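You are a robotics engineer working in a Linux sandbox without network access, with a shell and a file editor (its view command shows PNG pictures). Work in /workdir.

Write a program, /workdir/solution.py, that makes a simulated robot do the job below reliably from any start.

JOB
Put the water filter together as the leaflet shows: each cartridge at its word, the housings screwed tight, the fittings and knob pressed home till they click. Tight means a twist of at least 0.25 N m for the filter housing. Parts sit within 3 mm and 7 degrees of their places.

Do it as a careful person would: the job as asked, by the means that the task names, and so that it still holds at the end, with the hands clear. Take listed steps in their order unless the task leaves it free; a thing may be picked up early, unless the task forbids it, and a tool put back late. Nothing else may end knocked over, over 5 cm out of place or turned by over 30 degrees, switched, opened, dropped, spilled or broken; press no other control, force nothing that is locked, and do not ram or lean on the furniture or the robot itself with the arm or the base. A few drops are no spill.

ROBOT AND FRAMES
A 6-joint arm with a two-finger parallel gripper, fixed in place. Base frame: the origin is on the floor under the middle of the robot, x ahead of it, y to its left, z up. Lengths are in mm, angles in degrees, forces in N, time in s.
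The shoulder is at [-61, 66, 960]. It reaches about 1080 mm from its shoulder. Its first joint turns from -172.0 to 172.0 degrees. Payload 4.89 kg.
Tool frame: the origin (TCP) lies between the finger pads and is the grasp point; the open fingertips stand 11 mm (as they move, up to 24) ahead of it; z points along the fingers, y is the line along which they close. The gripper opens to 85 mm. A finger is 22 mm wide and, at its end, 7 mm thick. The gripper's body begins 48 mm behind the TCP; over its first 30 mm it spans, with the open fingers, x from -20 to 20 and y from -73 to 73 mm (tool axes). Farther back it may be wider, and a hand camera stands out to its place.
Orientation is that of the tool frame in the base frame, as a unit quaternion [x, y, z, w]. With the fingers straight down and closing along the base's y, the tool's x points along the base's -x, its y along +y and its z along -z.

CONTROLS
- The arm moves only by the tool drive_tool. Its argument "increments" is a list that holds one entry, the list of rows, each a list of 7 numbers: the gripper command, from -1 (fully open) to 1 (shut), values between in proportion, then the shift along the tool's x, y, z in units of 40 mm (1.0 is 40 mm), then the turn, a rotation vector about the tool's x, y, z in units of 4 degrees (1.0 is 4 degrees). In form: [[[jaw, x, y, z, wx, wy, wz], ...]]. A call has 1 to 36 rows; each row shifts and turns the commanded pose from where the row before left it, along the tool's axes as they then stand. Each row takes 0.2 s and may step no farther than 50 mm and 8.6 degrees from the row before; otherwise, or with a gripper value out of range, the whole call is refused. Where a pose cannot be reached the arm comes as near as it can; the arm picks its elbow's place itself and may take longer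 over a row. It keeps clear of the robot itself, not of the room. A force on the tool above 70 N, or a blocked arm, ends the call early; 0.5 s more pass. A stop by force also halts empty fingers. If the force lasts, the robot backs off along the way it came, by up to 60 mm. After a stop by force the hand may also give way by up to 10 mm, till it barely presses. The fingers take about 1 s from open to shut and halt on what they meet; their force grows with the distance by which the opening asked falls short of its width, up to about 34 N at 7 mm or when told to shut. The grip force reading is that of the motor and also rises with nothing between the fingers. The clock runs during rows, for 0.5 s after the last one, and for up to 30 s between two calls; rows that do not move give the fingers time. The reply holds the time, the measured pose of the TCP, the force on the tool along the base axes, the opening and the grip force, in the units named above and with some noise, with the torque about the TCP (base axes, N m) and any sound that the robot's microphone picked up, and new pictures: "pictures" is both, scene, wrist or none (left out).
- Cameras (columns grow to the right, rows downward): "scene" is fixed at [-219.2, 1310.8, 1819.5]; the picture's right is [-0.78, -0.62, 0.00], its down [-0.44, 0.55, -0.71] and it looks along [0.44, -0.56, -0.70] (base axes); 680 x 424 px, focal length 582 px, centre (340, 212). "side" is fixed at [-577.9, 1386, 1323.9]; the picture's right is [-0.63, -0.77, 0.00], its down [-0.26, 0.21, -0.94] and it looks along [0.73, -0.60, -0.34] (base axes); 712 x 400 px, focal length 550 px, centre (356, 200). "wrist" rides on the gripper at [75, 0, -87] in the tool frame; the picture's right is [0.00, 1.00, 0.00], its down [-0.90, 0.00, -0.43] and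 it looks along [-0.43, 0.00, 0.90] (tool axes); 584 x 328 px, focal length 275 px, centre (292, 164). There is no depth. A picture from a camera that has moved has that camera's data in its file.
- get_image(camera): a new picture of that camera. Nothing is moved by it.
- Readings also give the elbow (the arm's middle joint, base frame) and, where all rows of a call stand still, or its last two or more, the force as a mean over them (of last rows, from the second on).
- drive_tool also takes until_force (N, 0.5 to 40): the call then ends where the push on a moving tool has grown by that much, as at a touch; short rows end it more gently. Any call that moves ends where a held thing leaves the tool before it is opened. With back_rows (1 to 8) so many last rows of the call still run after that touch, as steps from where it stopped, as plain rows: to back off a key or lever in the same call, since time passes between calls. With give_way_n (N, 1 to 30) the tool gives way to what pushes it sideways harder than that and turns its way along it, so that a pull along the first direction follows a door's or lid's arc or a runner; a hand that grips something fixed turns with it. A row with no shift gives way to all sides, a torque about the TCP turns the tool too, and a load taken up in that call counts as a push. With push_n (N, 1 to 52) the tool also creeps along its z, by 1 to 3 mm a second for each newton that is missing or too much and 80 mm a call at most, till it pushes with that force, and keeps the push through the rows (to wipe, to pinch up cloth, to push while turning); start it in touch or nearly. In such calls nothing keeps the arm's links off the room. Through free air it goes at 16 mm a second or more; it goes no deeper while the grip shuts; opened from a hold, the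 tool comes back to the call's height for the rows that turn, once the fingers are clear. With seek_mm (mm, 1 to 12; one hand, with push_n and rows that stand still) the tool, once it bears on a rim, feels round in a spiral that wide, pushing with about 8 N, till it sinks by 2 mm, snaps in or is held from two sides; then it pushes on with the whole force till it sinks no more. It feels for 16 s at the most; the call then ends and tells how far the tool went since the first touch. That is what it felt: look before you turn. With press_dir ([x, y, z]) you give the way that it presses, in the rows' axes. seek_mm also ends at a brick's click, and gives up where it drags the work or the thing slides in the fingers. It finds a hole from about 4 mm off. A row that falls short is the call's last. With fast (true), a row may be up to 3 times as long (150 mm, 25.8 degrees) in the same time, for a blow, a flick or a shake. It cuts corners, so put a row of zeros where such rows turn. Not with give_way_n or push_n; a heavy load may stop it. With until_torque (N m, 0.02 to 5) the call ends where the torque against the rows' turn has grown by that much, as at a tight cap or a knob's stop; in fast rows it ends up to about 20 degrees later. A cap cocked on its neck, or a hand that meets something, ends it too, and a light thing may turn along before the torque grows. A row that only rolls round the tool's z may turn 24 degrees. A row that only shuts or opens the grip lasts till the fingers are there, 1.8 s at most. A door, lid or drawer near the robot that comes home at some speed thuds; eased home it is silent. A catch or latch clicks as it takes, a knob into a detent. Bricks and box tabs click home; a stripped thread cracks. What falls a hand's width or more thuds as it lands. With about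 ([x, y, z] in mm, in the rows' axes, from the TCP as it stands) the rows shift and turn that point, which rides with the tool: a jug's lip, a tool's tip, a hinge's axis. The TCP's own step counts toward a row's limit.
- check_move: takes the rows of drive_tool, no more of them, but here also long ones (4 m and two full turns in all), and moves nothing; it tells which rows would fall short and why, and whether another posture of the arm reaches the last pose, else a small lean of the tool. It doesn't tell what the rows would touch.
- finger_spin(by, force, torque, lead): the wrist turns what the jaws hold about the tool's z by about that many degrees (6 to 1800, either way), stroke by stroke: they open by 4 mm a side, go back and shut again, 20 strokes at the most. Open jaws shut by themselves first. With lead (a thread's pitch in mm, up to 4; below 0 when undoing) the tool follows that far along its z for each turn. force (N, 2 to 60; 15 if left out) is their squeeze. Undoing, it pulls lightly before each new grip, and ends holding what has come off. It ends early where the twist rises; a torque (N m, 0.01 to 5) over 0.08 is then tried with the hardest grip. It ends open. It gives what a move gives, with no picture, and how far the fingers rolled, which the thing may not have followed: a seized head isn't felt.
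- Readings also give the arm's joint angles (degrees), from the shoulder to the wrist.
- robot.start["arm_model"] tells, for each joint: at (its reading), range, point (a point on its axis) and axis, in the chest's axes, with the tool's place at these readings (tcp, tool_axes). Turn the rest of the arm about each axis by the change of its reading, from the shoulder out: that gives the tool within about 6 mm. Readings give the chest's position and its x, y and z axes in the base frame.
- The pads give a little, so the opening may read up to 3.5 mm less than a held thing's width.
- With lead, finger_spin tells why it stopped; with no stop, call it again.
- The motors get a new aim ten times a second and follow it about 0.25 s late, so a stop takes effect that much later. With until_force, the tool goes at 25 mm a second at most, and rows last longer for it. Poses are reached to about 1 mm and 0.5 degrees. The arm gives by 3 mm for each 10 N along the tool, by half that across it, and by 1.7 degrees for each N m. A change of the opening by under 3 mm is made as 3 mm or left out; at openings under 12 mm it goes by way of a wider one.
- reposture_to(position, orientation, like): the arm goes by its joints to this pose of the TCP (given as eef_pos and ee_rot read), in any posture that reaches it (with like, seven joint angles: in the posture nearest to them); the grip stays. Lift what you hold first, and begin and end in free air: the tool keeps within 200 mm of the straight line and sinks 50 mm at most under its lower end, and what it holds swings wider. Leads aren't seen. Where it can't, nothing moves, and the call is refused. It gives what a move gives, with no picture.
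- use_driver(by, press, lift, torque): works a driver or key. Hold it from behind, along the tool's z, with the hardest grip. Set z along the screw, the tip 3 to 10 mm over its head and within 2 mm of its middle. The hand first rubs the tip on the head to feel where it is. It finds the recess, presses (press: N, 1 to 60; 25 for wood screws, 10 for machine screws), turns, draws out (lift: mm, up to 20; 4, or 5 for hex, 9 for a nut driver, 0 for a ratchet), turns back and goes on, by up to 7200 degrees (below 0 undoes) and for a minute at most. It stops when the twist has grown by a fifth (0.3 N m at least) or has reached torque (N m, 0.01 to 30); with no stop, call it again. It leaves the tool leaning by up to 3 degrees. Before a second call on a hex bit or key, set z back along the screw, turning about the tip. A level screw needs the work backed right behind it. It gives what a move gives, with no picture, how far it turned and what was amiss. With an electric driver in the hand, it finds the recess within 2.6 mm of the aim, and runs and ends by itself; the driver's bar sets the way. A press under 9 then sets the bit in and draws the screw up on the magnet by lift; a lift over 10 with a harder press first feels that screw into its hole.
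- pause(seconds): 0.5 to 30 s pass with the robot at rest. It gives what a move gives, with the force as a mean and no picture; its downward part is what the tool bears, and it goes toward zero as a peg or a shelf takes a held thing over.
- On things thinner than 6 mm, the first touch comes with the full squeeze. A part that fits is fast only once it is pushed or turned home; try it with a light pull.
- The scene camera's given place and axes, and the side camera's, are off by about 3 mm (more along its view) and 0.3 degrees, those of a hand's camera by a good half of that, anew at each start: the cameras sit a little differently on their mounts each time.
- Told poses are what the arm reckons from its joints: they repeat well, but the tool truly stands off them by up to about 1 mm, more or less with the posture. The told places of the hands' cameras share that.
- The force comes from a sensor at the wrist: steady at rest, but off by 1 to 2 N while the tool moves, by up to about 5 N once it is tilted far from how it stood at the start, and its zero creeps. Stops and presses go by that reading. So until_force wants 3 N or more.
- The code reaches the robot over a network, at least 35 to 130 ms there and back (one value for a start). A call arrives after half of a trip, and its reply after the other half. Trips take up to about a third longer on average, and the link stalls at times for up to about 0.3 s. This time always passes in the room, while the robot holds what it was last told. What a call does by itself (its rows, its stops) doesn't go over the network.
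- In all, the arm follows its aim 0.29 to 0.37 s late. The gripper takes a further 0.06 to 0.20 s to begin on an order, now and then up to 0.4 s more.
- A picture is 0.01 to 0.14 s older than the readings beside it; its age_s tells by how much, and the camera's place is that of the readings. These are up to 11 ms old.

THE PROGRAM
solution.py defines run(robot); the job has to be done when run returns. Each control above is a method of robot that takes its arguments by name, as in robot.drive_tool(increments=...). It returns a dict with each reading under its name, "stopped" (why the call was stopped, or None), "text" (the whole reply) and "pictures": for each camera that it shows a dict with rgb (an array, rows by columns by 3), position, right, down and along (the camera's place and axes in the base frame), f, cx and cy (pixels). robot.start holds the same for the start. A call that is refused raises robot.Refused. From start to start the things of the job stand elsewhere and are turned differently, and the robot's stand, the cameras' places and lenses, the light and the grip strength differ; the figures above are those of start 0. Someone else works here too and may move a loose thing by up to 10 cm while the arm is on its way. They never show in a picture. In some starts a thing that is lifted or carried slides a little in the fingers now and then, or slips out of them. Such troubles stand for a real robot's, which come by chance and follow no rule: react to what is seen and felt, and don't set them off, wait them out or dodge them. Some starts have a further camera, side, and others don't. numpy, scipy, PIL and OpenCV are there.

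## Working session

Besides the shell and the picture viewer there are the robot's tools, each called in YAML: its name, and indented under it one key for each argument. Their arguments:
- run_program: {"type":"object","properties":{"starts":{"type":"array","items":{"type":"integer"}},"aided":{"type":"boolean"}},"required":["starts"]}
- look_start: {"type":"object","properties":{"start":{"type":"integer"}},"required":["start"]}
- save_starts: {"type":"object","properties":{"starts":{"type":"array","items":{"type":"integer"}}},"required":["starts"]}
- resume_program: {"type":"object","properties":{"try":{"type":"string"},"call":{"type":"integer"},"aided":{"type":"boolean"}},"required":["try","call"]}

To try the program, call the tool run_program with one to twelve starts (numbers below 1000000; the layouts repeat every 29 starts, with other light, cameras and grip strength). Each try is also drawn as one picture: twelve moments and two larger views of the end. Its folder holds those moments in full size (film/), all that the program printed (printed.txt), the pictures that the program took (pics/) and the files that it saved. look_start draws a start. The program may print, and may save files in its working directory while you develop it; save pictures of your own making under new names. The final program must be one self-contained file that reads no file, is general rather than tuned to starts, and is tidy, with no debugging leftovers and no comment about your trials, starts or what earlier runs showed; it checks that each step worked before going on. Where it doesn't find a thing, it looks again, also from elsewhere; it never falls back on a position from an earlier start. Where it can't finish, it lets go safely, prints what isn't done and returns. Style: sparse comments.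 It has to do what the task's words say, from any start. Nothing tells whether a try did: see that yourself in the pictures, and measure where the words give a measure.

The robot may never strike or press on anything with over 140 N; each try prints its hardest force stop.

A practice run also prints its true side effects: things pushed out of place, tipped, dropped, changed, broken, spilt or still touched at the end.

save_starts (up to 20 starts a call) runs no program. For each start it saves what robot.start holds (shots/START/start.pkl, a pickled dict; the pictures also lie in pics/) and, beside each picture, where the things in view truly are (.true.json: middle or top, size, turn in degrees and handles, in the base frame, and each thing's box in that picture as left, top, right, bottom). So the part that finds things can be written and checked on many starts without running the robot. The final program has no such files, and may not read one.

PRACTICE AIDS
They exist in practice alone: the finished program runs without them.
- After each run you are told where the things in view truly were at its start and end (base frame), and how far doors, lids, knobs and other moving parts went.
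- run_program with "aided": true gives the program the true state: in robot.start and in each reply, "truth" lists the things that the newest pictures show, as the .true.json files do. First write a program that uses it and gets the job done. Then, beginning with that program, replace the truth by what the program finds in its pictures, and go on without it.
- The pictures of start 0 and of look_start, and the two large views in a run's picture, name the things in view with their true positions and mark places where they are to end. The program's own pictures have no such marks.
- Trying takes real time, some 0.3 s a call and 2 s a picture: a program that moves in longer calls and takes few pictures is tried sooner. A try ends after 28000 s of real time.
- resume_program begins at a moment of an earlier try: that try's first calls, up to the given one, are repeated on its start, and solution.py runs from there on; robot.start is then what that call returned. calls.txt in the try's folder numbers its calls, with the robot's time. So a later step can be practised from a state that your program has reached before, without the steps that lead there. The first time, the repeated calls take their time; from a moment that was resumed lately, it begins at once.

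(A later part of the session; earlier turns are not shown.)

View /workdir/dev/m1.png

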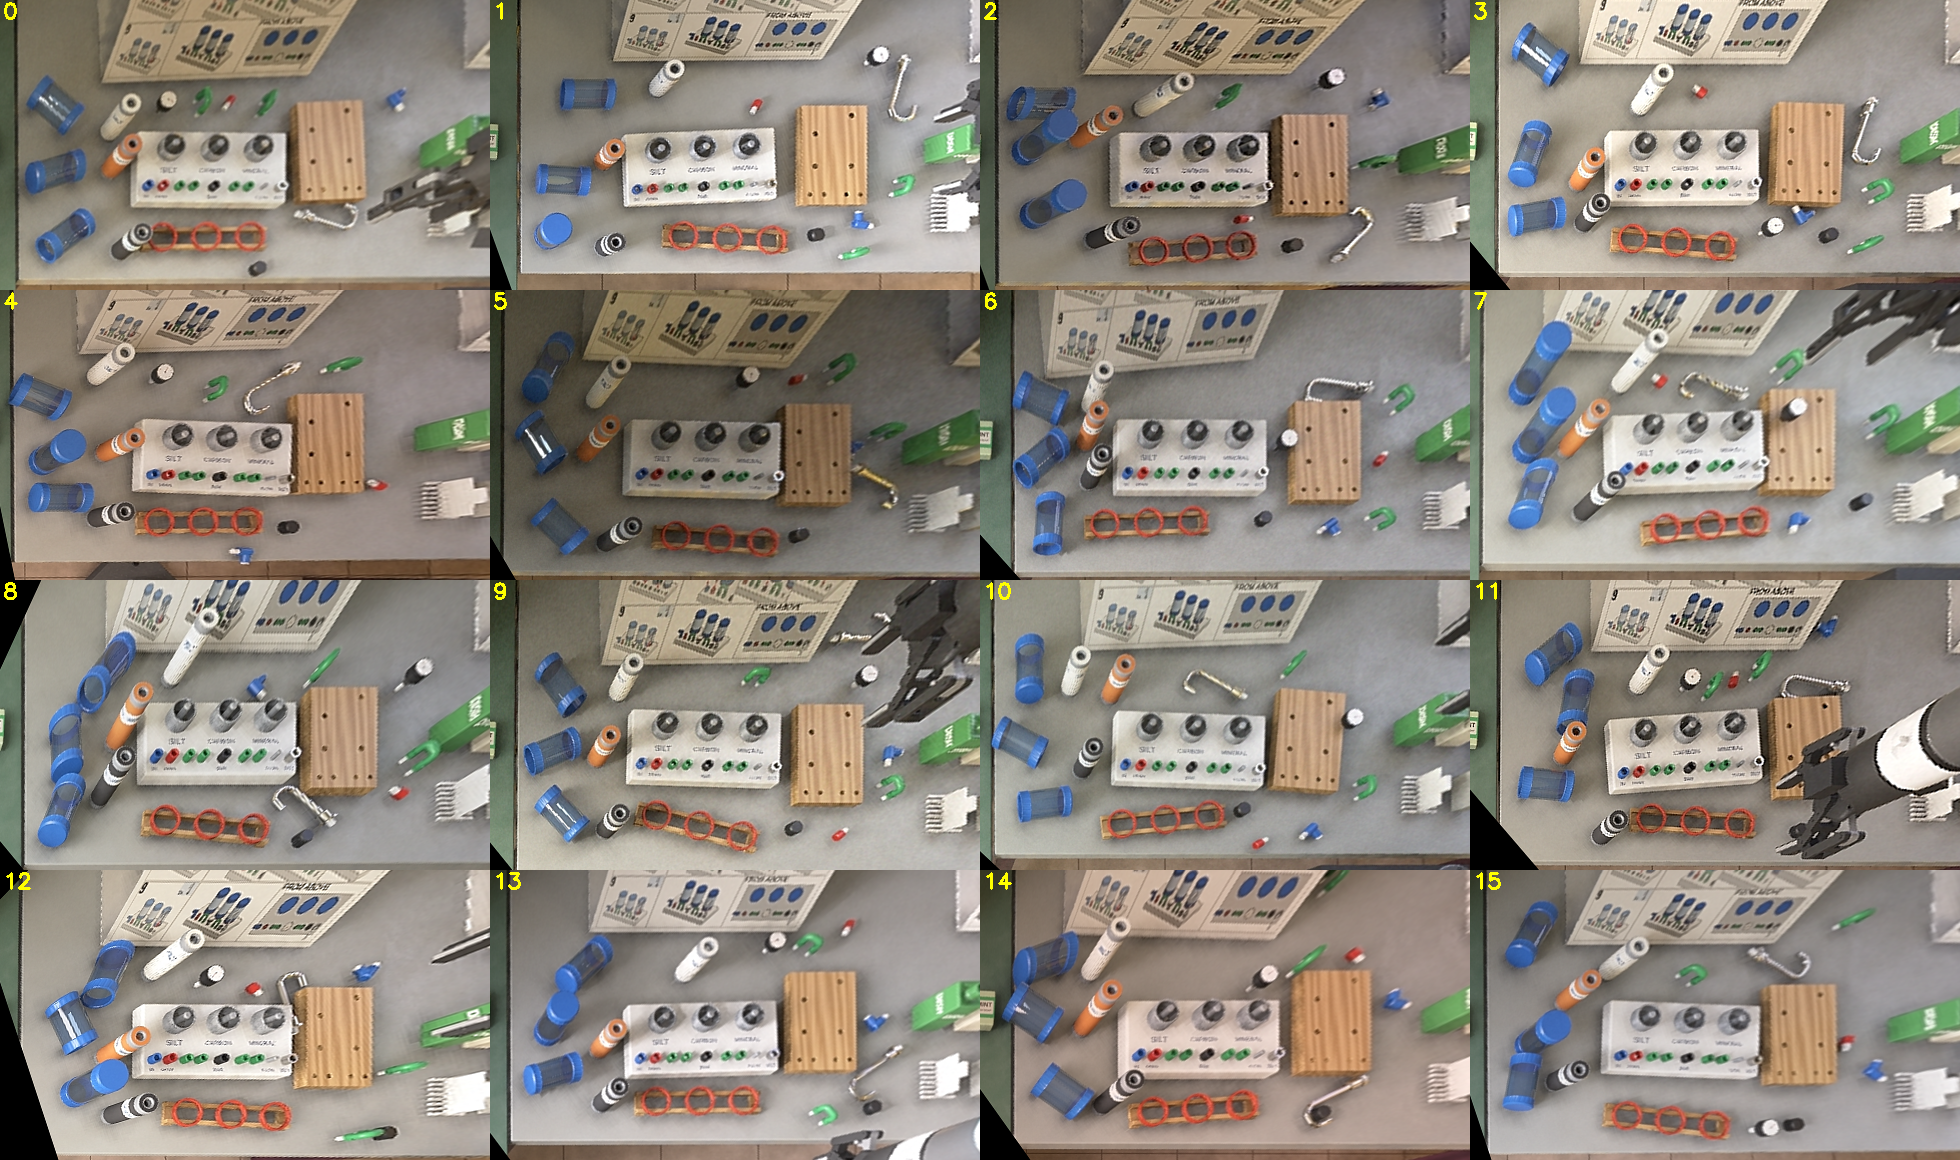

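View /workdir/dev/m2.png

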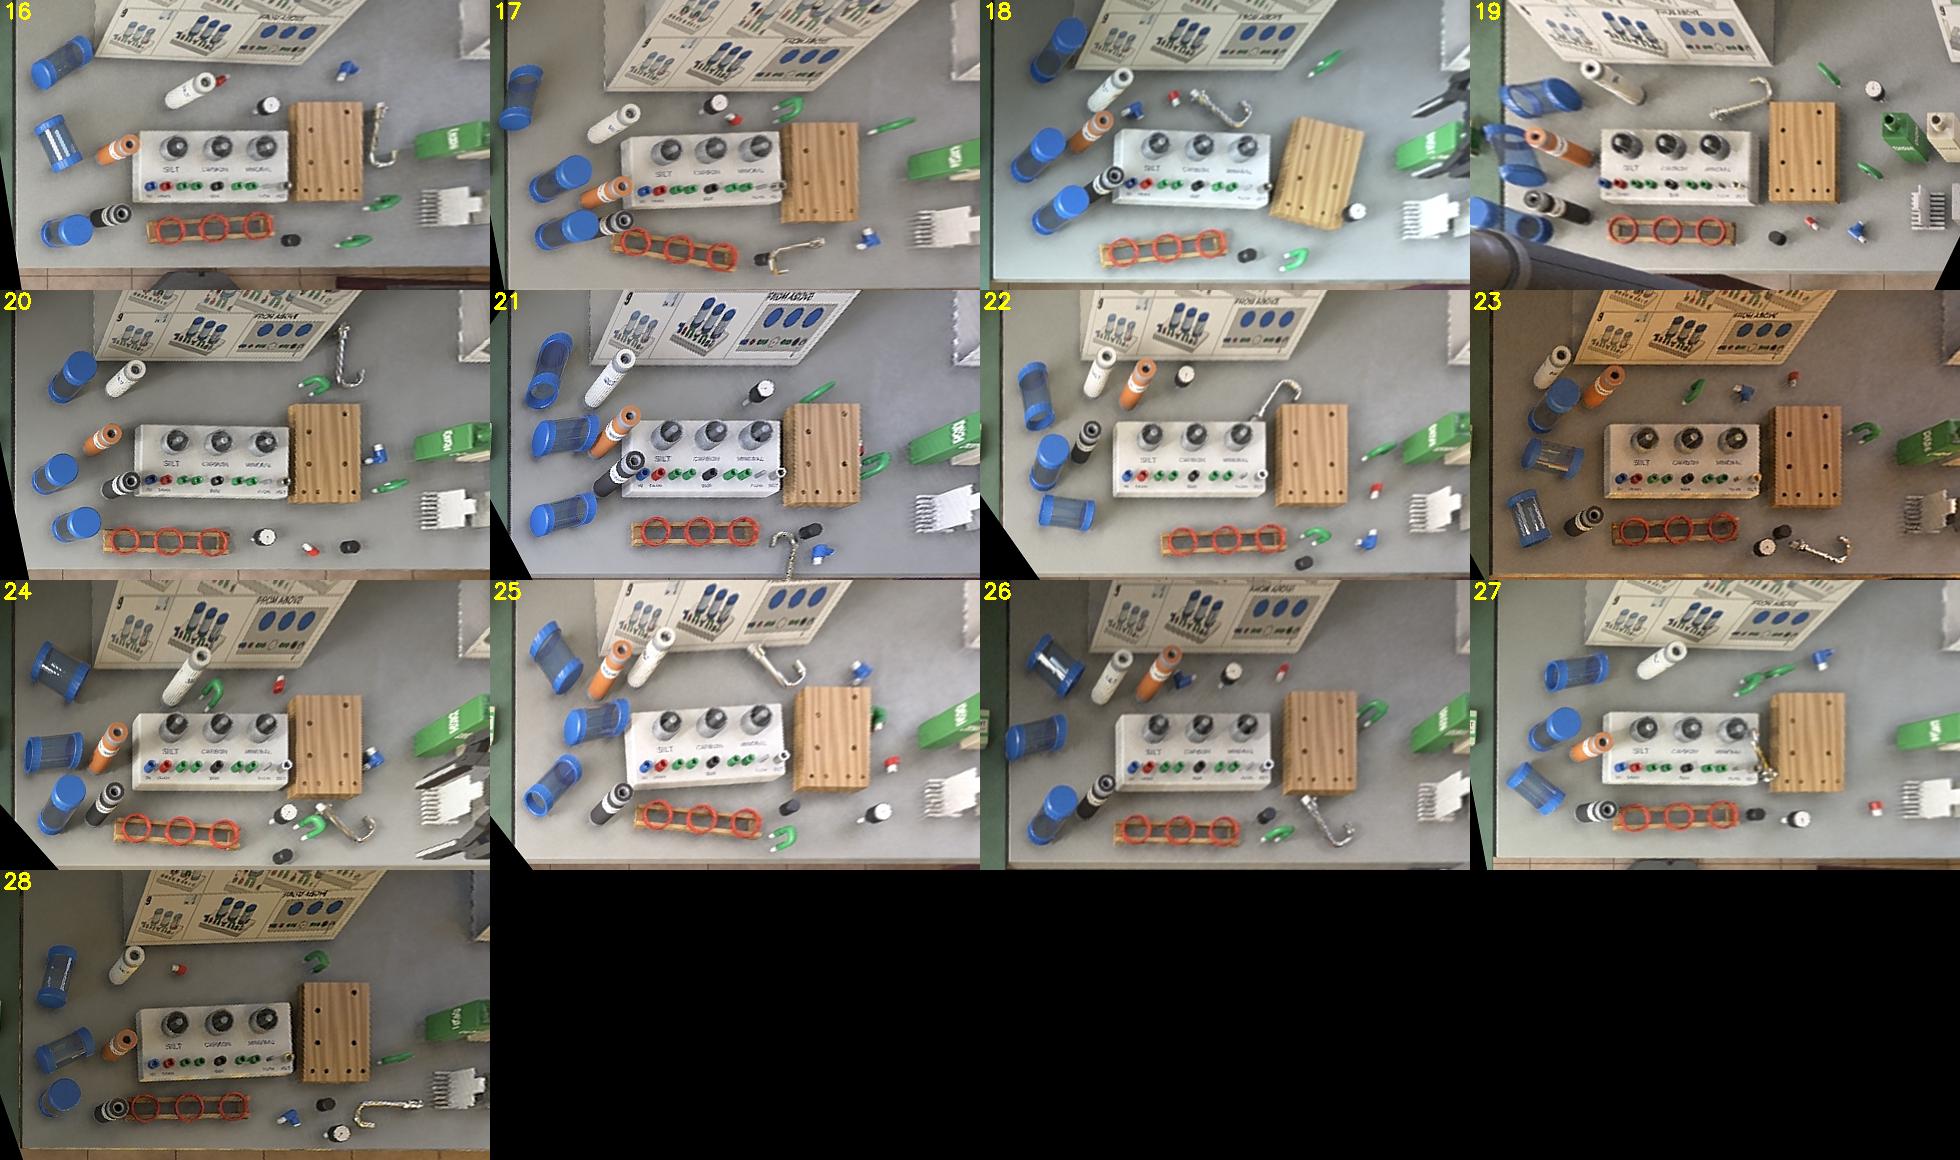

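```bash
cd /workdir; cat > dev/core0.py <<'E'
import numpy as np, pickle, os, sys
from scipy.spatial.transform import Rotation as Rot
def Rz(a): return Rot.from_euler('z',a,degrees=True).as_matrix()
def Ry(a): return Rot.from_euler('y',a,degrees=True).as_matrix()
def Rx(a): return Rot.from_euler('x',a,degrees=True).as_matrix()
R0=np.diag([-1.,1,-1])
def ik(p,R):
    W=p-242*R[:,2]-[60,0,960]
    rho=np.hypot(W[0],W[1]); q1=np.degrees(np.arctan2(W[1],W[0])-np.arcsin(134/rho))
    phi,b,c=Rot.from_matrix(Rz(-q1)@R@R0).as_euler('YXZ',degrees=True)
    r=np.sqrt(rho**2-134**2)-100*np.cos(np.radians(phi)); z=W[2]+100*np.sin(np.radians(phi))
    return np.array([q1,phi,b,c]),np.hypot(r,z)
def wr(w): return Rz(w[0])@Ry(w[1])@Rx(w[2])@Rz(w[3])@R0
class Arm:
    def __init__(s, robot):
        s.r=robot; s.jaw=-1; s.take(robot.start); s.log=[]
        if 'grasp_force' in robot.start and robot.start['opening']<80: s.jaw=1
    def take(s,d):
        s.d=d; s.p=np.array(d['eef_pos'],float); s.R=Rot.from_quat(d['ee_rot']).as_matrix(); return d
    def rows(s,p,R,step=45,ang=8):
        w0,_=ik(s.p,s.R);w1,_=ik(p,R)
        n=max(1,int(np.ceil(np.linalg.norm(p-s.p)/step)))
        while True:
            out=[];Rc=s.R
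            for i in range(1,n+1):
                Rn=wr(w0+(w1-w0)*i/n)
                out.append([s.jaw,*(Rc.T@(p-s.p)/n/40),*(Rot.from_matrix(Rc.T@Rn).as_rotvec(degrees=True)/4)])
                Rc=Rn
            if max(np.linalg.norm(r[4:]) for r in out)*4<=ang: return out
            n+=1
    def drive(s,rows,**k):
        while len(rows)>36:
            s.take(s.r.drive_tool(increments=[[list(map(float,r)) for r in rows[:36]]])); rows=rows[36:]
        d=s.take(s.r.drive_tool(increments=[[list(map(float,r)) for r in rows]],**k))
        if d.get('pictures'): s.log.append(d)
        return d
    def still(s,n=1,**k): return s.drive([[s.jaw,0,0,0,0,0,0]]*n,**k)
    def go(s,p,R=None,step=45,ang=8,hold=0,**k):
        R=s.R if R is None else R
        p=np.array(p,float)
        d=s.drive(s.rows(p,R,step,ang)+[[s.jaw,0,0,0,0,0,0]]*hold,**k)
        print('go',p.round(1),'err',(s.p-p).round(1),np.degrees(Rot.from_matrix(s.R.T@R).magnitude()).round(2),'F',d['ft_force'],'M',d['moment'],'w',d['opening'],d['grasp_force'],d['stopped'] or '',s.extra())
        return d
    def extra(s):
        known=('t:','eef_pos','ee_rot','ft_force','moment','opening','grasp_force','joint','elbow','chest','pictures','truth')
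        return [l for l in s.d['text'].split('\n') if not l.startswith(known)] or ''
    def grip(s,w,n=2,**k):
        s.jaw=float(np.clip(1-2*w/85,-1,1)); d=s.still(n,**k); print('grip',w,d['opening'],d['grasp_force'],'F',d['ft_force'],d['stopped'] or '',s.extra()); return d
    def save(s,name='log.pkl'): pickle.dump([dict(d) for d in s.log],open(name,'wb'))
def tool(az,pitch=0):
    return Rz(az)@Ry(-pitch)@R0
def cam_at(R,target,dist):
    al=R@np.array([-.43,0,.903]); return np.array(target)-al*dist-R@np.array([75,0,-87])
E
cat > dev/e1.py <<'E'
def run(robot):
    a=Arm(robot)
    R=tool(0,0)
    T=np.array([400,560,1000.])
    d=a.go(T,R)
    print({k:v for k,v in d.items() if k not in('text','truth')})
    for i in range(3):
        a.still(); print(a.p-T)
    a.go(T+[0,100,0],R); print(robot.pause(seconds=1)['eef_pos']); a.still(); print(a.p)
    a.go(T,R,hold=2); a.go(T+[0,100,0],R,hold=3); a.go(T+[0,99,0],R,hold=1);a.go(T+[0,99.5,0],R)
    print(robot.check_move(increments=[[[-1,-20,0,0,0,0,0]]]))
    # base views
    for az,pit,dist in ((0,-25,260),(0,10,230),(60,-10,250),(120,-5,250),(180,-10,250),(-70,-10,250),(0,-45,250)):
        R=tool(az,pit); p=cam_at(R,[416,556,770],dist); p[2]=max(p[2],900)
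        a.go(p,R,hold=2,pictures='wrist')
    for y in (660,556,450):
        R=tool(0,20); a.go([440,y,880],R,hold=2,pictures='wrist')
    for t,views in (([283,560,755],((0,-25),(0,10),(90,0))),([331,311,749],((0,-25),(0,10),(90,0),(170,0),(-80,0))),([560,162,748],((0,-25),(0,10),(90,0),(170,0),(-80,0))),
                    ([550,480,755],((0,10),(90,0),(60,25),(-80,0))),([545,645,758],((0,10),(90,10))),([225,440,750],((0,-25),(90,10),(170,10)))):
        for az,pit in views:
            R=tool(az,pit); p=cam_at(R,t,170)
            a.go([a.p[0],a.p[1],930]); a.go([p[0],p[1],930],R); a.go(p,R,hold=2,pictures='wrist')
    for t,views in (([259,729,800],((0,0),(60,20))),([280,848,770],((0,0),(60,10),(140,0))),([406,868,770],((60,10),(90,25))),([460,746,800],((60,10),)),([440,320,770],((0,-25),(90,0),(0,10)))):
        for az,pit in views:
            R=tool(az,pit); p=cam_at(R,t,200)
            a.go([a.p[0],a.p[1],950]); a.go([p[0],p[1],950],R); a.go(p,R,hold=2,pictures='wrist')
    a.go([300,600,1100],tool(50,0))
    for az in (52,142):
        for w in (85,40,0):
            a.go([50,720,1270],tool(az,0)); a.grip(w,pictures='both'); a.log.append(robot.get_image(camera='side'))
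    a.save()
E
cat dev/core0.py dev/e1.py > solution.py
```

```text
(no output)
```

run_program:
  starts: [0]

```text
start 0: the program ran to its end; ended at 266 s after 140 calls; force stops 0; side effects: none; picture: runs/005_start0/film.png
truly, at the start (base frame, mm): filter base middle [416.0, 556.0, 767.0], turned -91.0 degrees; housing seal middle [283.0, 648.0, 755.0], turned -90.0 degrees; silt cartridge middle [501.0, 748.0, 783.0], turned -12.0 degrees; housing seal middle [283.0, 560.0, 755.0], turned -90.0 degrees; carbon cartridge middle [259.0, 729.0, 783.0], turned 12.0 degrees; housing seal middle [283.0, 472.0, 755.0], turned -90.0 degrees; mineral cartridge middle [425.0, 746.0, 783.0], turned -101.0 degrees; link tube middle [550.0, 570.0, 763.0], turned 7.0 degrees; link tube middle [546.0, 442.0, 763.0], turned -20.0 degrees; filter housing middle [280.0, 848.0, 768.0], turned 126.0 degrees; filter housing middle [406.0, 868.0, 768.0], turned -74.0 degrees; filter housing middle [537.0, 866.0, 768.0], turned 50.0 degrees; inlet elbow middle [560.0, 162.0, 748.0], turned 125.0 degrees; drain stopper middle [555.0, 509.0, 748.0], turned 143.0 degrees; pressure gauge middle [545.0, 645.0, 758.0], turned 11.0 degrees; filter spout middle [331.0, 311.0, 749.0], turned -128.0 degrees
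truly, at the end (base frame, mm): filter base middle [416.0, 556.0, 767.0], turned -91.0 degrees; housing seal middle [283.0, 648.0, 755.0], turned -90.0 degrees; silt cartridge middle [501.0, 748.0, 783.0], turned -12.0 degrees; housing seal middle [283.0, 560.0, 755.0], turned -90.0 degrees; carbon cartridge middle [259.0, 729.0, 783.0], turned 12.0 degrees; housing seal middle [283.0, 472.0, 755.0], turned -90.0 degrees; mineral cartridge middle [425.0, 746.0, 783.0], turned -101.0 degrees; link tube middle [550.0, 570.0, 763.0], turned 7.0 degrees; link tube middle [546.0, 442.0, 763.0], turned -20.0 degrees; filter housing middle [280.0, 848.0, 768.0], turned 126.0 degrees; filter housing middle [406.0, 868.0, 768.0], turned -74.0 degrees; filter housing middle [537.0, 866.0, 768.0], turned 50.0 degrees; inlet elbow middle [560.0, 162.0, 748.0], turned 125.0 degrees; drain stopper middle [555.0, 509.0, 748.0], turned 143.0 degrees; pressure gauge middle [536.0, 698.0, 757.0], turned 12.0 degrees; filter spout middle [331.0, 311.0, 749.0], turned -128.0 degrees

go [469.6 320.  950. ] err [-0.3 -0.2  0.4] 0.51 F [-0.4, -1.1, 0.0] M [0.15, -0.08, -0.1] w 85.1 0.0  
go [469.6 320.  859.5] err [-0.4  0.3  0.4] 0.4 F [-0.3, -1.1, 0.7] M [0.16, -0.08, -0.09] w 85.1 0.1  ['mean force: [-0.02, -1.18, -0.07]']
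go [469.2 320.3 950. ] err [0.4 0.4 0.3] 0.11 F [-0.3, -1.3, 0.7] M [0.21, -0.1, -0.12] w 85.1 0.0  
go [440. 309. 950.] err [ 0.1 -0.2 -0.2] 0.4 F [0.1, 0.2, -0.2] M [-0.01, 0.03, 0.02] w 85.1 0.1  
go [440.  309.  863.6] err [0.  0.5 0.3] 0.16 F [0.2, -0.5, 0.4] M [0.05, 0.02, 0.03] w 85.1 0.1  ['mean force: [0.38, 0.01, -0.42]']
go [440.  309.5 950. ] err [ 0.  -0.9 -0.1] 0.32 F [-0.2, 0.1, -0.1] M [-0.01, -0.02, 0.0] w 85.1 0.0  
go [412.9 320.  950. ] err [-0.1  0.3 -0.2] 0.43 F [1.0, 0.3, -0.1] M [-0.06, 0.14, 0.01] w 85.1 0.2  
go [412.9 320.  860.3] err [-1.1 -0.8 -0.2] 0.32 F [0.1, 0.1, 0.0] M [-0.02, 0.02, 0.03] w 85.1 0.0  ['mean force: [0.32, 0.57, -0.46]']
go [ 300.  600. 1100.] err [0.9 0.1 0.1] 0.13 F [0.0, -0.1, 0.2] M [0.03, 0.03, 0.01] w 85.1 0.0  
go [  50.  720. 1270.] err [ 0.4 -0.9  0.1] 0.84 F [-0.5, 0.1, -0.4] M [0.02, -0.04, 0.0] w 85.1 0.1  
grip 85 85.1 0.0 F [0.2, -0.1, 0.0]  ['mean force: [0.11, -0.26, -0.12]']
go [  50.  720. 1270.] err [ 1.1 -2.1 -0.6] 0.51 F [0.3, -0.6, -0.3] M [0.09, 0.07, 0.0] w 85.1 0.1  ['out of reach, approached as far as the arm can: row 1 (row 1: joint 3 at its end (1 is at the shoulder); short by 5.0 mm and 1.0 degrees)']
grip 40 40.3 0.1 F [0.1, -0.2, -0.1]  ['mean force: [0.08, -0.31, -0.19]']
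go [  50.  720. 1270.] err [ 0.5 -1.4 -1.8] 0.38 F [0.0, -0.2, 0.4] M [0.04, 0.04, 0.0] w 40.3 0.0  
grip 0 0.0 24.3 F [-0.1, -0.7, 0.3]  ['mean force: [0.06, -0.4, 0.43]']
go [  50.  720. 1270.] err [ 0.5 -1.4 -1.8] 86.05 F [0.1, -0.8, -0.3] M [0.13, 0.01, 0.01] w 0.0 24.4  ['out of reach, approached as far as the arm can: row 1 (row 1: joint 3 at its end (1 is at the shoulder); short by 3.0 mm and 4.0 degrees)']
grip 85 84.8 0.1 F [0.2, -0.9, -0.4]  ['mean force: [-0.03, -0.72, -0.41]']
go [  50.  720. 1270.] err [-0.3 -1.8 -0.8] 0.61 F [0.1, -0.4, 0.2] M [0.06, 0.02, 0.0] w 85.1 0.0  
grip 40 40.0 0.0 F [0.2, -0.5, 0.1]  ['mean force: [0.07, -0.43, 0.25]']
go [  50.  720. 1270.] err [-0.4 -2.  -1.2] 0.54 F [0.5, -0.7, 0.5] M [0.12, 0.07, 0.0] w 40.0 0.0  ['out of reach, approached as far as the arm can: row 1 (row 1: joint 3 at its end (1 is at the shoulder); short by 5.0 mm and 1.0 degrees)']
grip 0 0.0 26.0 F [0.0, -0.2, 0.4]  ['mean force: [0.13, -0.35, 0.34]']
```

```bash
cd /workdir; head -24 runs/005_start0/printed.txt | cut -c1-700; grep -c "out of reach" runs/005_start0/printed.txt; python3 - <<'E'
import pickle,cv2,numpy as np
L=pickle.load(open('runs/005_start0/log.pkl','rb'))
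print(len(L))
W=[d['pictures']['wrist']['rgb'][...,::-1].copy() for d in L if 'wrist' in d['pictures']]
print(len(W))
for i,w in enumerate(W): cv2.putText(w,str(i),(3,18),0,.7,(0,255,255),2)
W+=[W[0]*0]*8
cv2.imwrite('dev/m1.png',np.vstack([np.hstack(W[i:i+3]) for i in range(10,31,3)]))
ims=[]
for d in L:
    for k in('scene','side'):
        if k in d['pictures']: ims.append(cv2.resize(d['pictures'][k]['rgb'][:400,:680,::-1],None,fx=.7,fy=.7))
cv2.imwrite('dev/m2.png',np.vstack([np.hstack(ims[i:i+4]) for i in range(0,12,4)]))
E
```

```text
go [ 400.  560. 1000.] err [1.  0.4 0.1] 0.26 F [-0.7, 0.1, -0.6] M [0.0, -0.1, 0.01] w 85.1 0.0  
{'stopped': None, 't': 2.0, 'eef_pos': [401.0, 560.4, 1000.1], 'ee_rot': [0.0, 1.0, -0.001, -0.002], 'ft_force': [-0.7, 0.1, -0.6], 'moment': [0.0, -0.1, 0.01], 'opening': 85.1, 'grasp_force': 0.0, 'joint angles': [46.9, 23.0, 0.0, 83.1, 105.9, 89.9, 46.9], 'elbow': [168.0, 126.0, 1351.2], "joints allow a turn about the tool's z of": [120.0, -220.0], 'chest position': [0.2, -0.1, 959.8], 'chest axes': [[1.0, -0.0001, -0.0001], [0.0001, 1.0, 0.0], [0.0001, 0.0, 1.0]], 'pictures': {}}
[0.1 0.2 0.2]
[0.1 0.2 0.2]
[0.1 0.2 0.2]
go [ 400.  660. 1000.] err [-0.2  0.  -0.2] 0.11 F [-0.1, -0.2, 0.3] M [0.03, -0.01, 0.01] w 85.1 0.0  
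[399.7, 660.0, 999.6]
[399.8 660.  999.6]
go [ 400.  560. 1000.] err [-0.3 -0.1 -0.3] 0.0 F [-0.4, -0.4, 0.0] M [0.05, -0.03, 0.01] w 85.1 0.1  ['mean force: [-0.19, -0.76, -0.17]']
go [ 400.  660. 1000.] err [0.3 0.2 0.1] 0.0 F [-0.6, -0.3, -0.5] M [0.02, -0.08, 0.0] w 85.1 0.1  ['mean force: [-0.4, -0.08, -0.13]']
go [ 400.  659. 1000.] err [ 0.1 -0.2  0.6] 0.0 F [0.0, -0.3, 0.1] M [0.03, 0.0, 0.0] w 85.1 0.0  
go [ 400.   659.5 1000. ] err [ 0.1  0.7 -0.5] 0.0 F [-0.4, -0.1, -0.4] M [0.0, -0.06, 0.0] w 85.1 0.0  
{'stopped': None, 'text': 'would fall short: row 1 (row 1: joint 3 at its end (1 is at the shoulder); short by 560.0 mm and 0.0 degrees; no clear posture reaches the last pose from here)', 'would fall short': 'row 1 (row 1: joint 3 at its end (1 is at the shoulder); short by 560.0 mm and 0.0 degrees; no clear posture reaches the last pose from here)', 'pictures': {}}
go [445.1 556.  919.5] err [-0.1 -0.6  0.1] 0.13 F [-0.5, -1.2, 0.0] M [0.16, -0.05, -0.1] w 85.1 0.0  ['mean force: [-0.68, -1.49, 0.04]']
go [371.5 556.  900. ] err [ 0.3 -0.2  0. ] 0.12 F [0.3, 0.3, -0.8] M [-0.05, 0.04, 0.01] w 85.1 0.1  ['mean force: [0.32, 0.32, -0.33]']
go [412.  549.1 912.3] err [ 0.3  0.4 -0.1] 0.18 F [-0.4, -0.2, -0.5] M [0.03, -0.06, -0.03] w 85.1 0.1  ['mean force: [-0.55, -0.2, -0.45]']
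go [426.1 538.4 911.1] err [-0.4 -0.2 -0.2] 0.07 F [-0.5, 0.6, -0.2] M [-0.09, -0.07, 0.02] w 85.1 0.1  ['mean force: [-0.3, 0.47, -0.03]']
go [423.9 556.  912.3] err [-0.4  0.2  0. ] 0.39 F [0.4, 0.4, -0.4] M [-0.07, 0.06, 0.0] w 85.1 0.0  ['mean force: [0.26, 0.28, -0.09]']
go [413.3 563.4 912.3] err [ 0.3 -0.1  0.2] 0.35 F [-0.5, -0.5, -0.1] M [0.07, -0.03, 0.01] w 85.1 0.0  ['mean force: [-0.26, -0.39, 0.39]']
go [491.1 556.  900. ] err [-0.  -0.4  0.1] 0.31 F [-1.2, -2.7, 0.6] M [0.3, -0.18, -0.31] w 85.1 0.1  ['mean force: [-1.49, -2.76, 0.98]']
go [440. 660. 880.] err [-0.1  0.3 -0.6] 0.17 F [0.5, 0.8, -0.6] M [-0.14, 0.04, -0.01] w 85.1 0.0  ['mean force: [0.86, 0.54, -0.02]']
go [440. 556. 880.] err [-0.2 -0.5  0.1] 0.12 F [-0.1, 1.2, -0.6] M [-0.2, -0.02, -0.03] w 85.1 0.1  ['mean force: [-0.06, 0.31, -0.36]']
go [440. 450. 880.] err [-0.2 -0.3 -0.5] 0.39 F [0.4, 0.7, -0.5] M [-0.12, 0.03, -0.02] w 85.1 0.1  ['mean force: [0.26, 0.03, -0.41]']
go [439.8 449.7 930. ] err [0.4 0.1 0.2] 0.0 F [0.5, 0.5, -0.5] M [-0.09, 0.05, 0.02] w 85.1 0.0  
3
55
49
```

View /workdir/dev/m1.png

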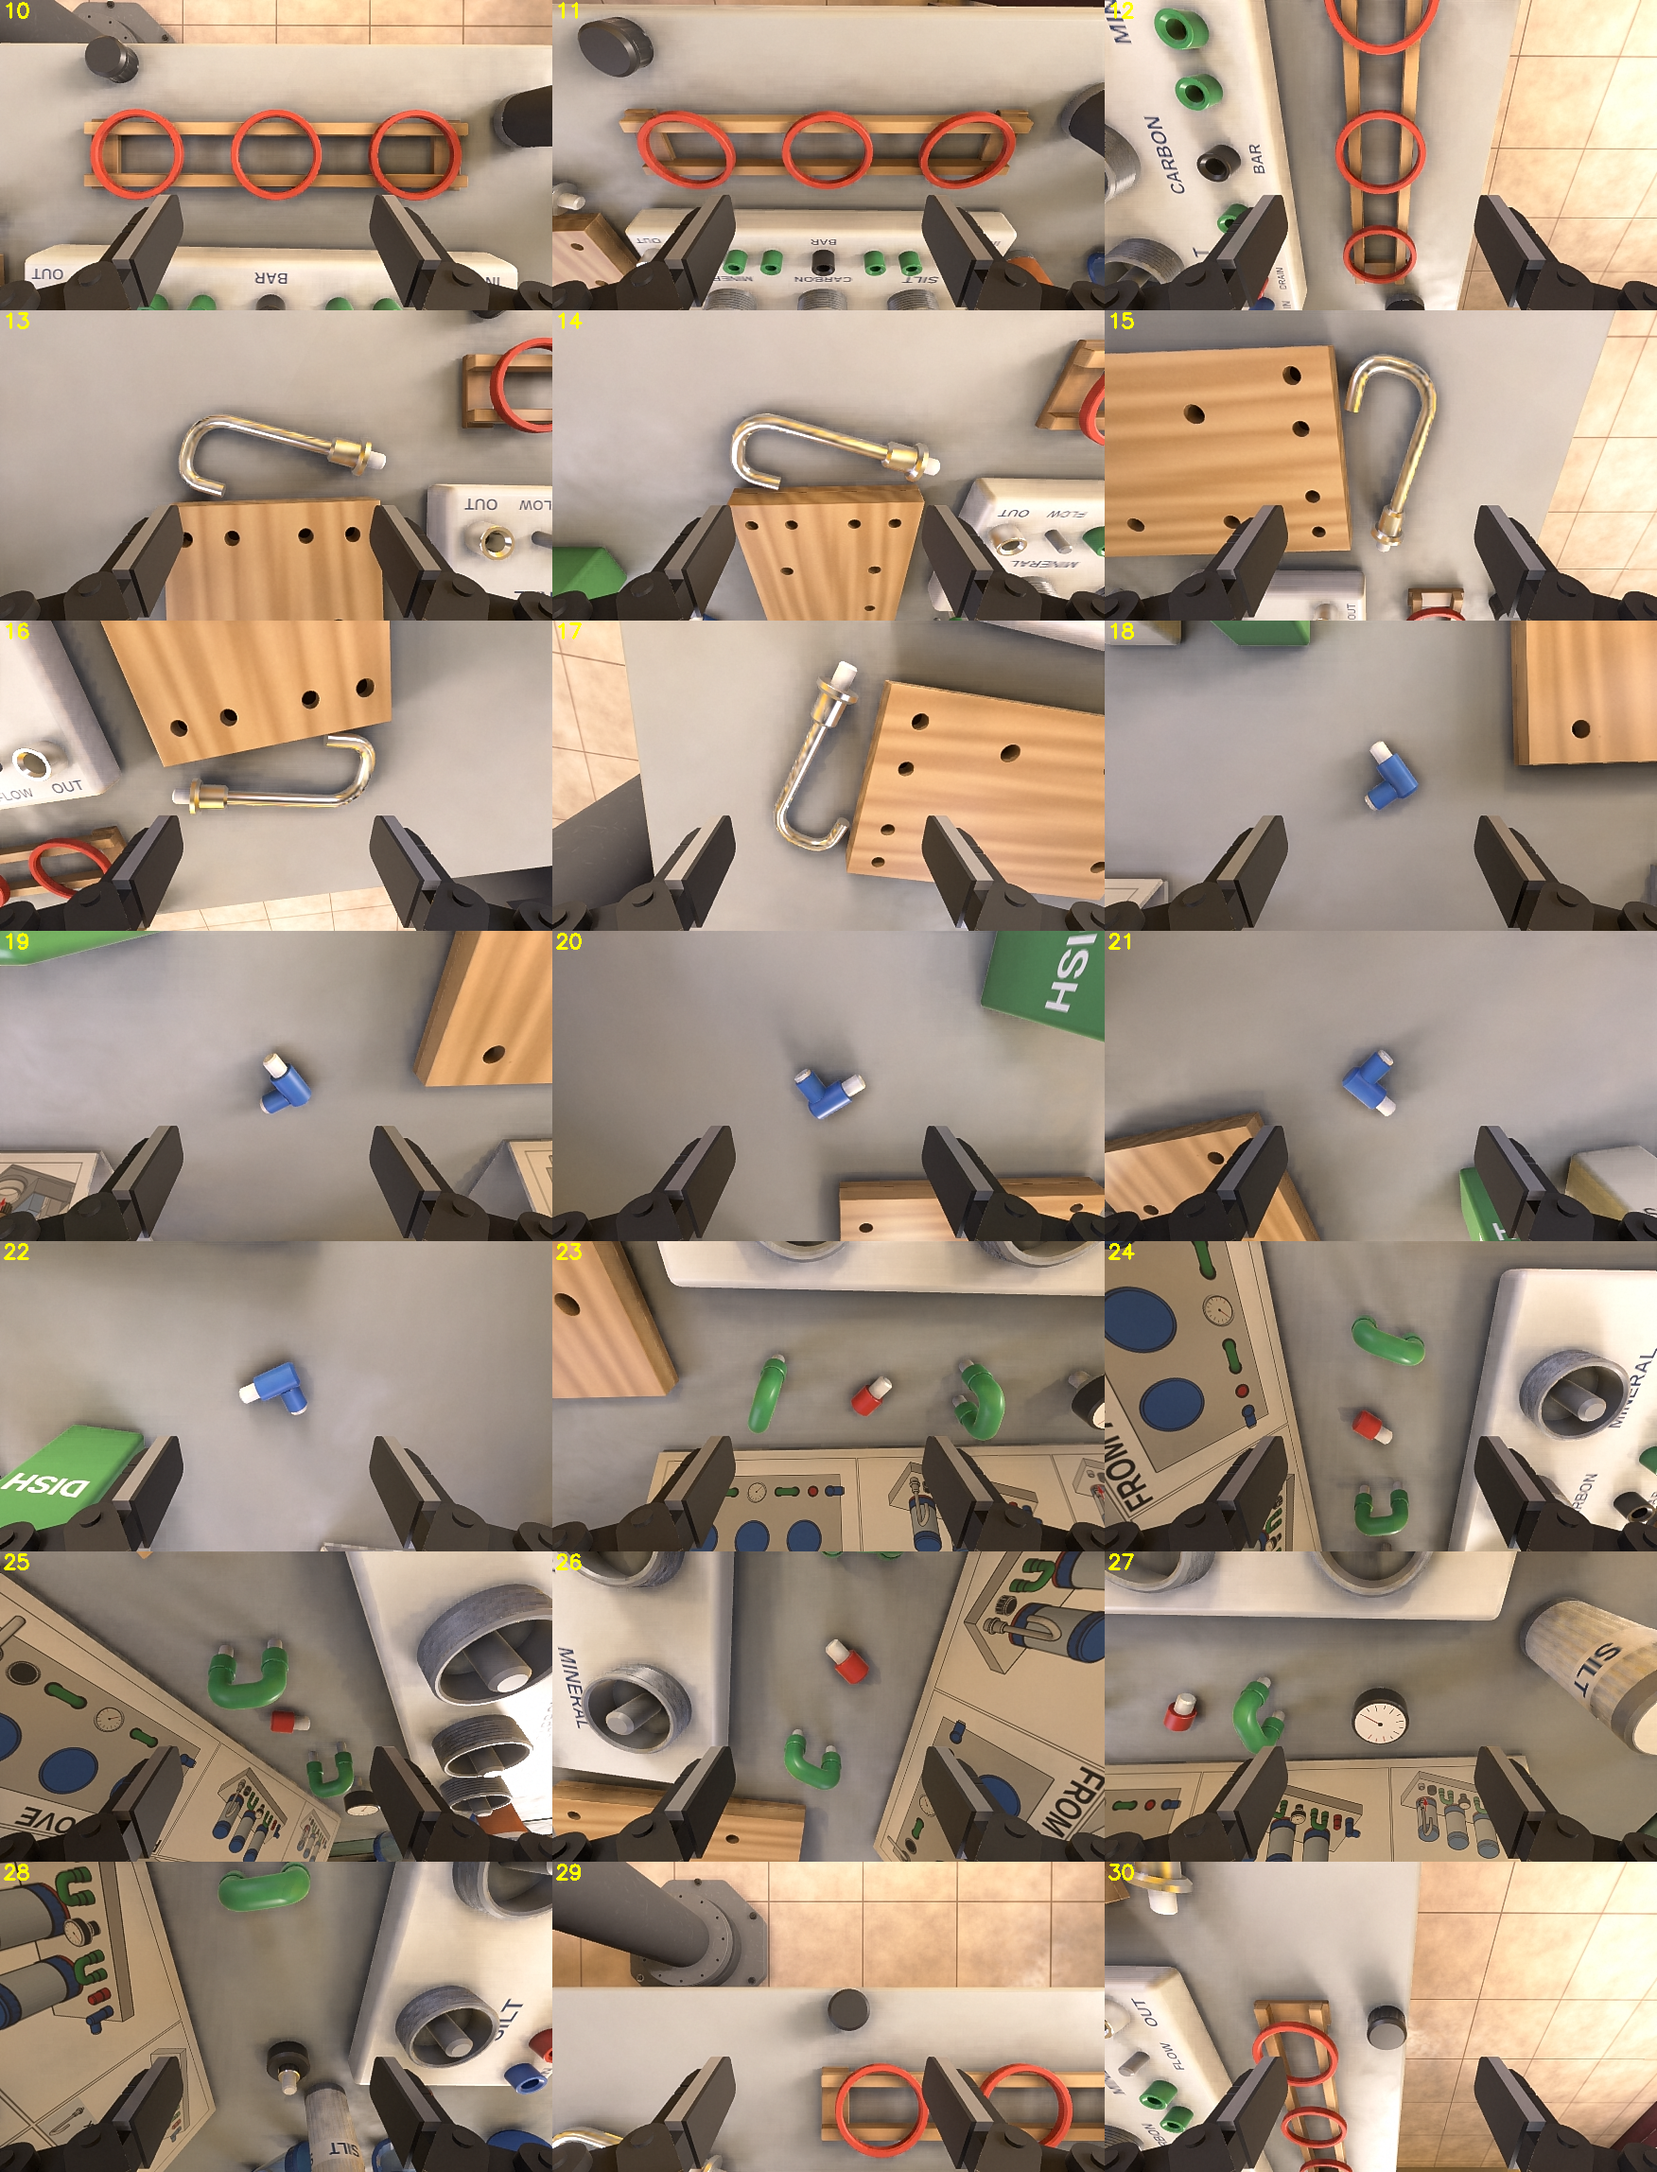

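View /workdir/dev/m2.png

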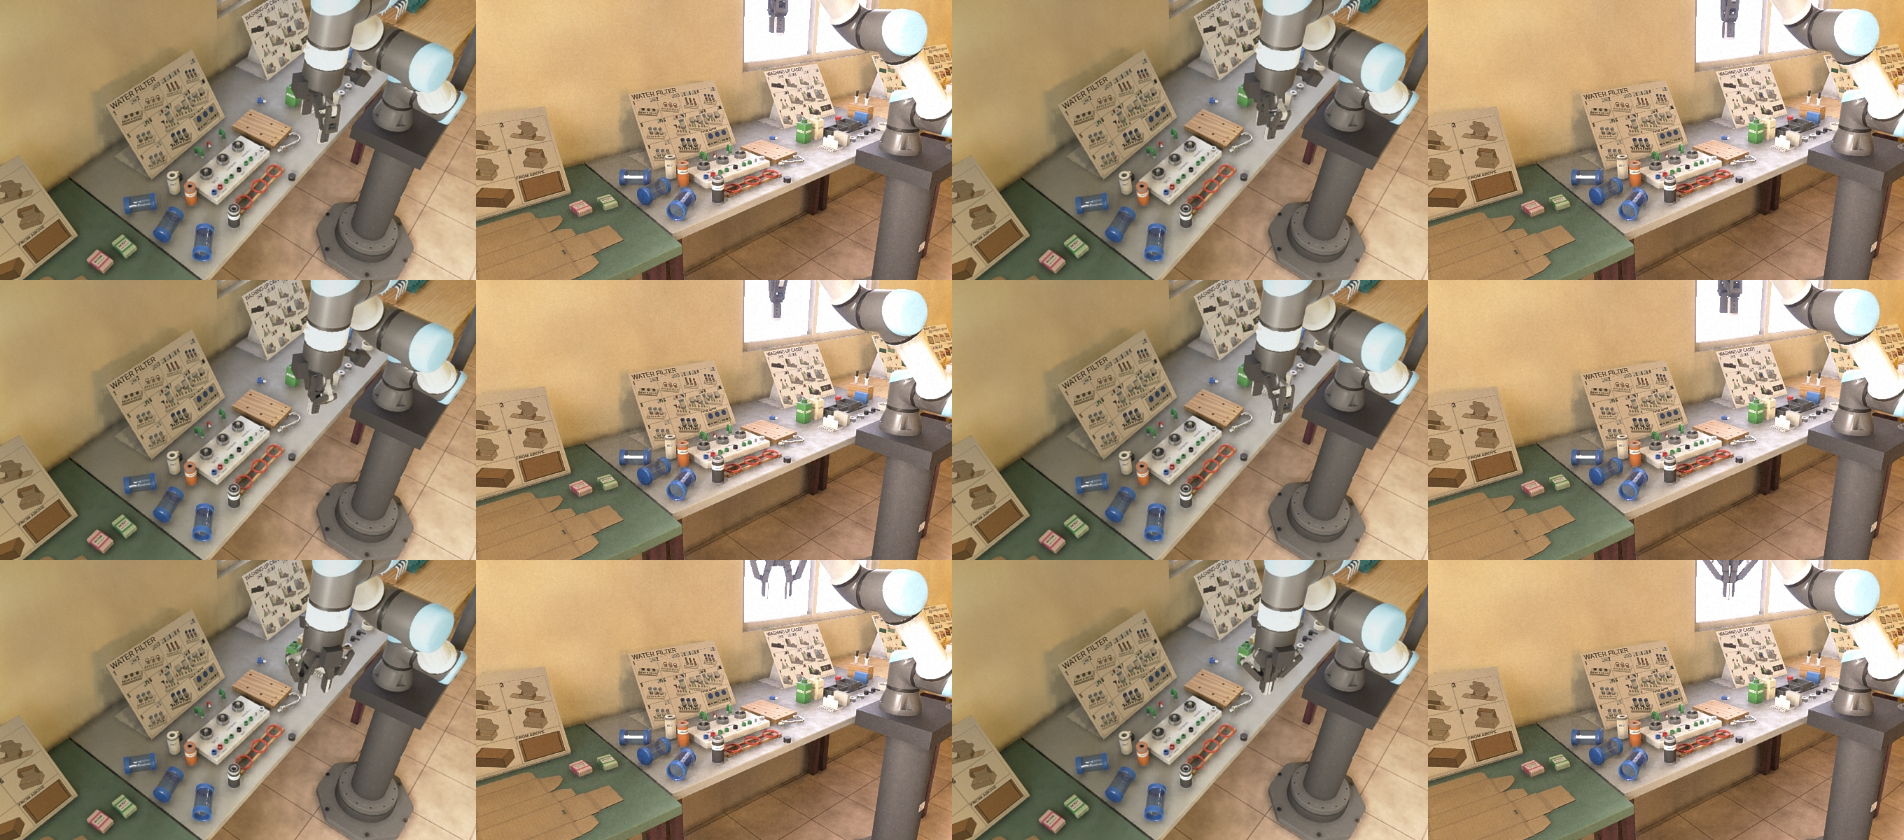

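```bash
cd /workdir; cat > dev/ortho.py <<'E'
import pickle,cv2,numpy as np
def wrists(path): return [d['pictures']['wrist'] for d in pickle.load(open(path,'rb')) if 'wrist' in d['pictures']]
def ortho(c,o,ex,ey,xr,yr,s=8,grid=10):
    o,ex,ey=map(lambda v:np.array(v,float),(o,ex,ey))
    X,Y=np.meshgrid(np.arange(xr[0],xr[1],1/s),np.arange(yr[1],yr[0],-1/s))
    P=o+X[...,None]*ex+Y[...,None]*ey-c['position']
    z=P@c['along'];im=cv2.remap(c['rgb'][...,::-1].copy(),(P@c['right']/z*c['f']+c['cx']-.5).astype('f'),(P@c['down']/z*c['f']+c['cy']-.5).astype('f'),cv2.INTER_CUBIC)
    for x in range(int(np.ceil(xr[0]/grid))*grid,int(xr[1]),grid):
        for y in range(int(np.ceil(yr[0]/grid))*grid,int(yr[1]),grid):
            cv2.drawMarker(im,(int((x-xr[0])*s),int((yr[1]-y)*s)),(0,255,255) if x or y else (255,0,255),cv2.MARKER_CROSS,5)
    return im
def d2(a): return np.array([np.cos(np.radians(a)),np.sin(np.radians(a)),0])
def sheet(name,rows):
    W=max(sum(i.shape[1] for i in r) for r in rows)
    out=[]
    for r in rows:
        h=max(i.shape[0] for i in r)
        x=np.hstack([np.pad(i,((0,h-i.shape[0]),(0,0),(0,0))) for i in r]); out.append(np.pad(x,((0,0),(0,W-x.shape[1]),(0,0))))
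    cv2.imwrite(name,np.vstack(out))
E
python3 - <<'E'
import sys; sys.path.insert(0,'dev')
from ortho import *
W=wrists('runs/005_start0/log.pkl')
Z=[0,0,1]
r1=[ortho(W[13],[331,311,749],d2(-90),d2(0),(-75,75),(-40,40),6),ortho(W[18],[560,162,748],d2(125),d2(215),(-30,30),(-30,30),8),ortho(W[24],[555,509,748],d2(143),d2(233),(-20,20),(-25,25),8)]
r2=[ortho(W[25],[546,442,740],d2(-20),Z,(-30,30),(-10,60),7),ortho(W[24],[550,570,740],d2(7),Z,(-30,30),(-10,60),7)]
crop=lambda i,x,y,w,h,s:cv2.resize(W[i]['rgb'][y:y+h,x:x+w,::-1],None,fx=s,fy=s,interpolation=cv2.INTER_CUBIC)
r2+=[crop(28,260,170,90,90,5),crop(11,15,5,110,90,5)]
r3=[crop(8,0,60,584,200,3)]
sheet('dev/m1.png',[r1,r2,r3])
sheet('dev/m2.png',[[W[i]['rgb'][...,::-1] for i in range(k,k+3)] for k in (32,35)])
E
```

```text
(no output)
```

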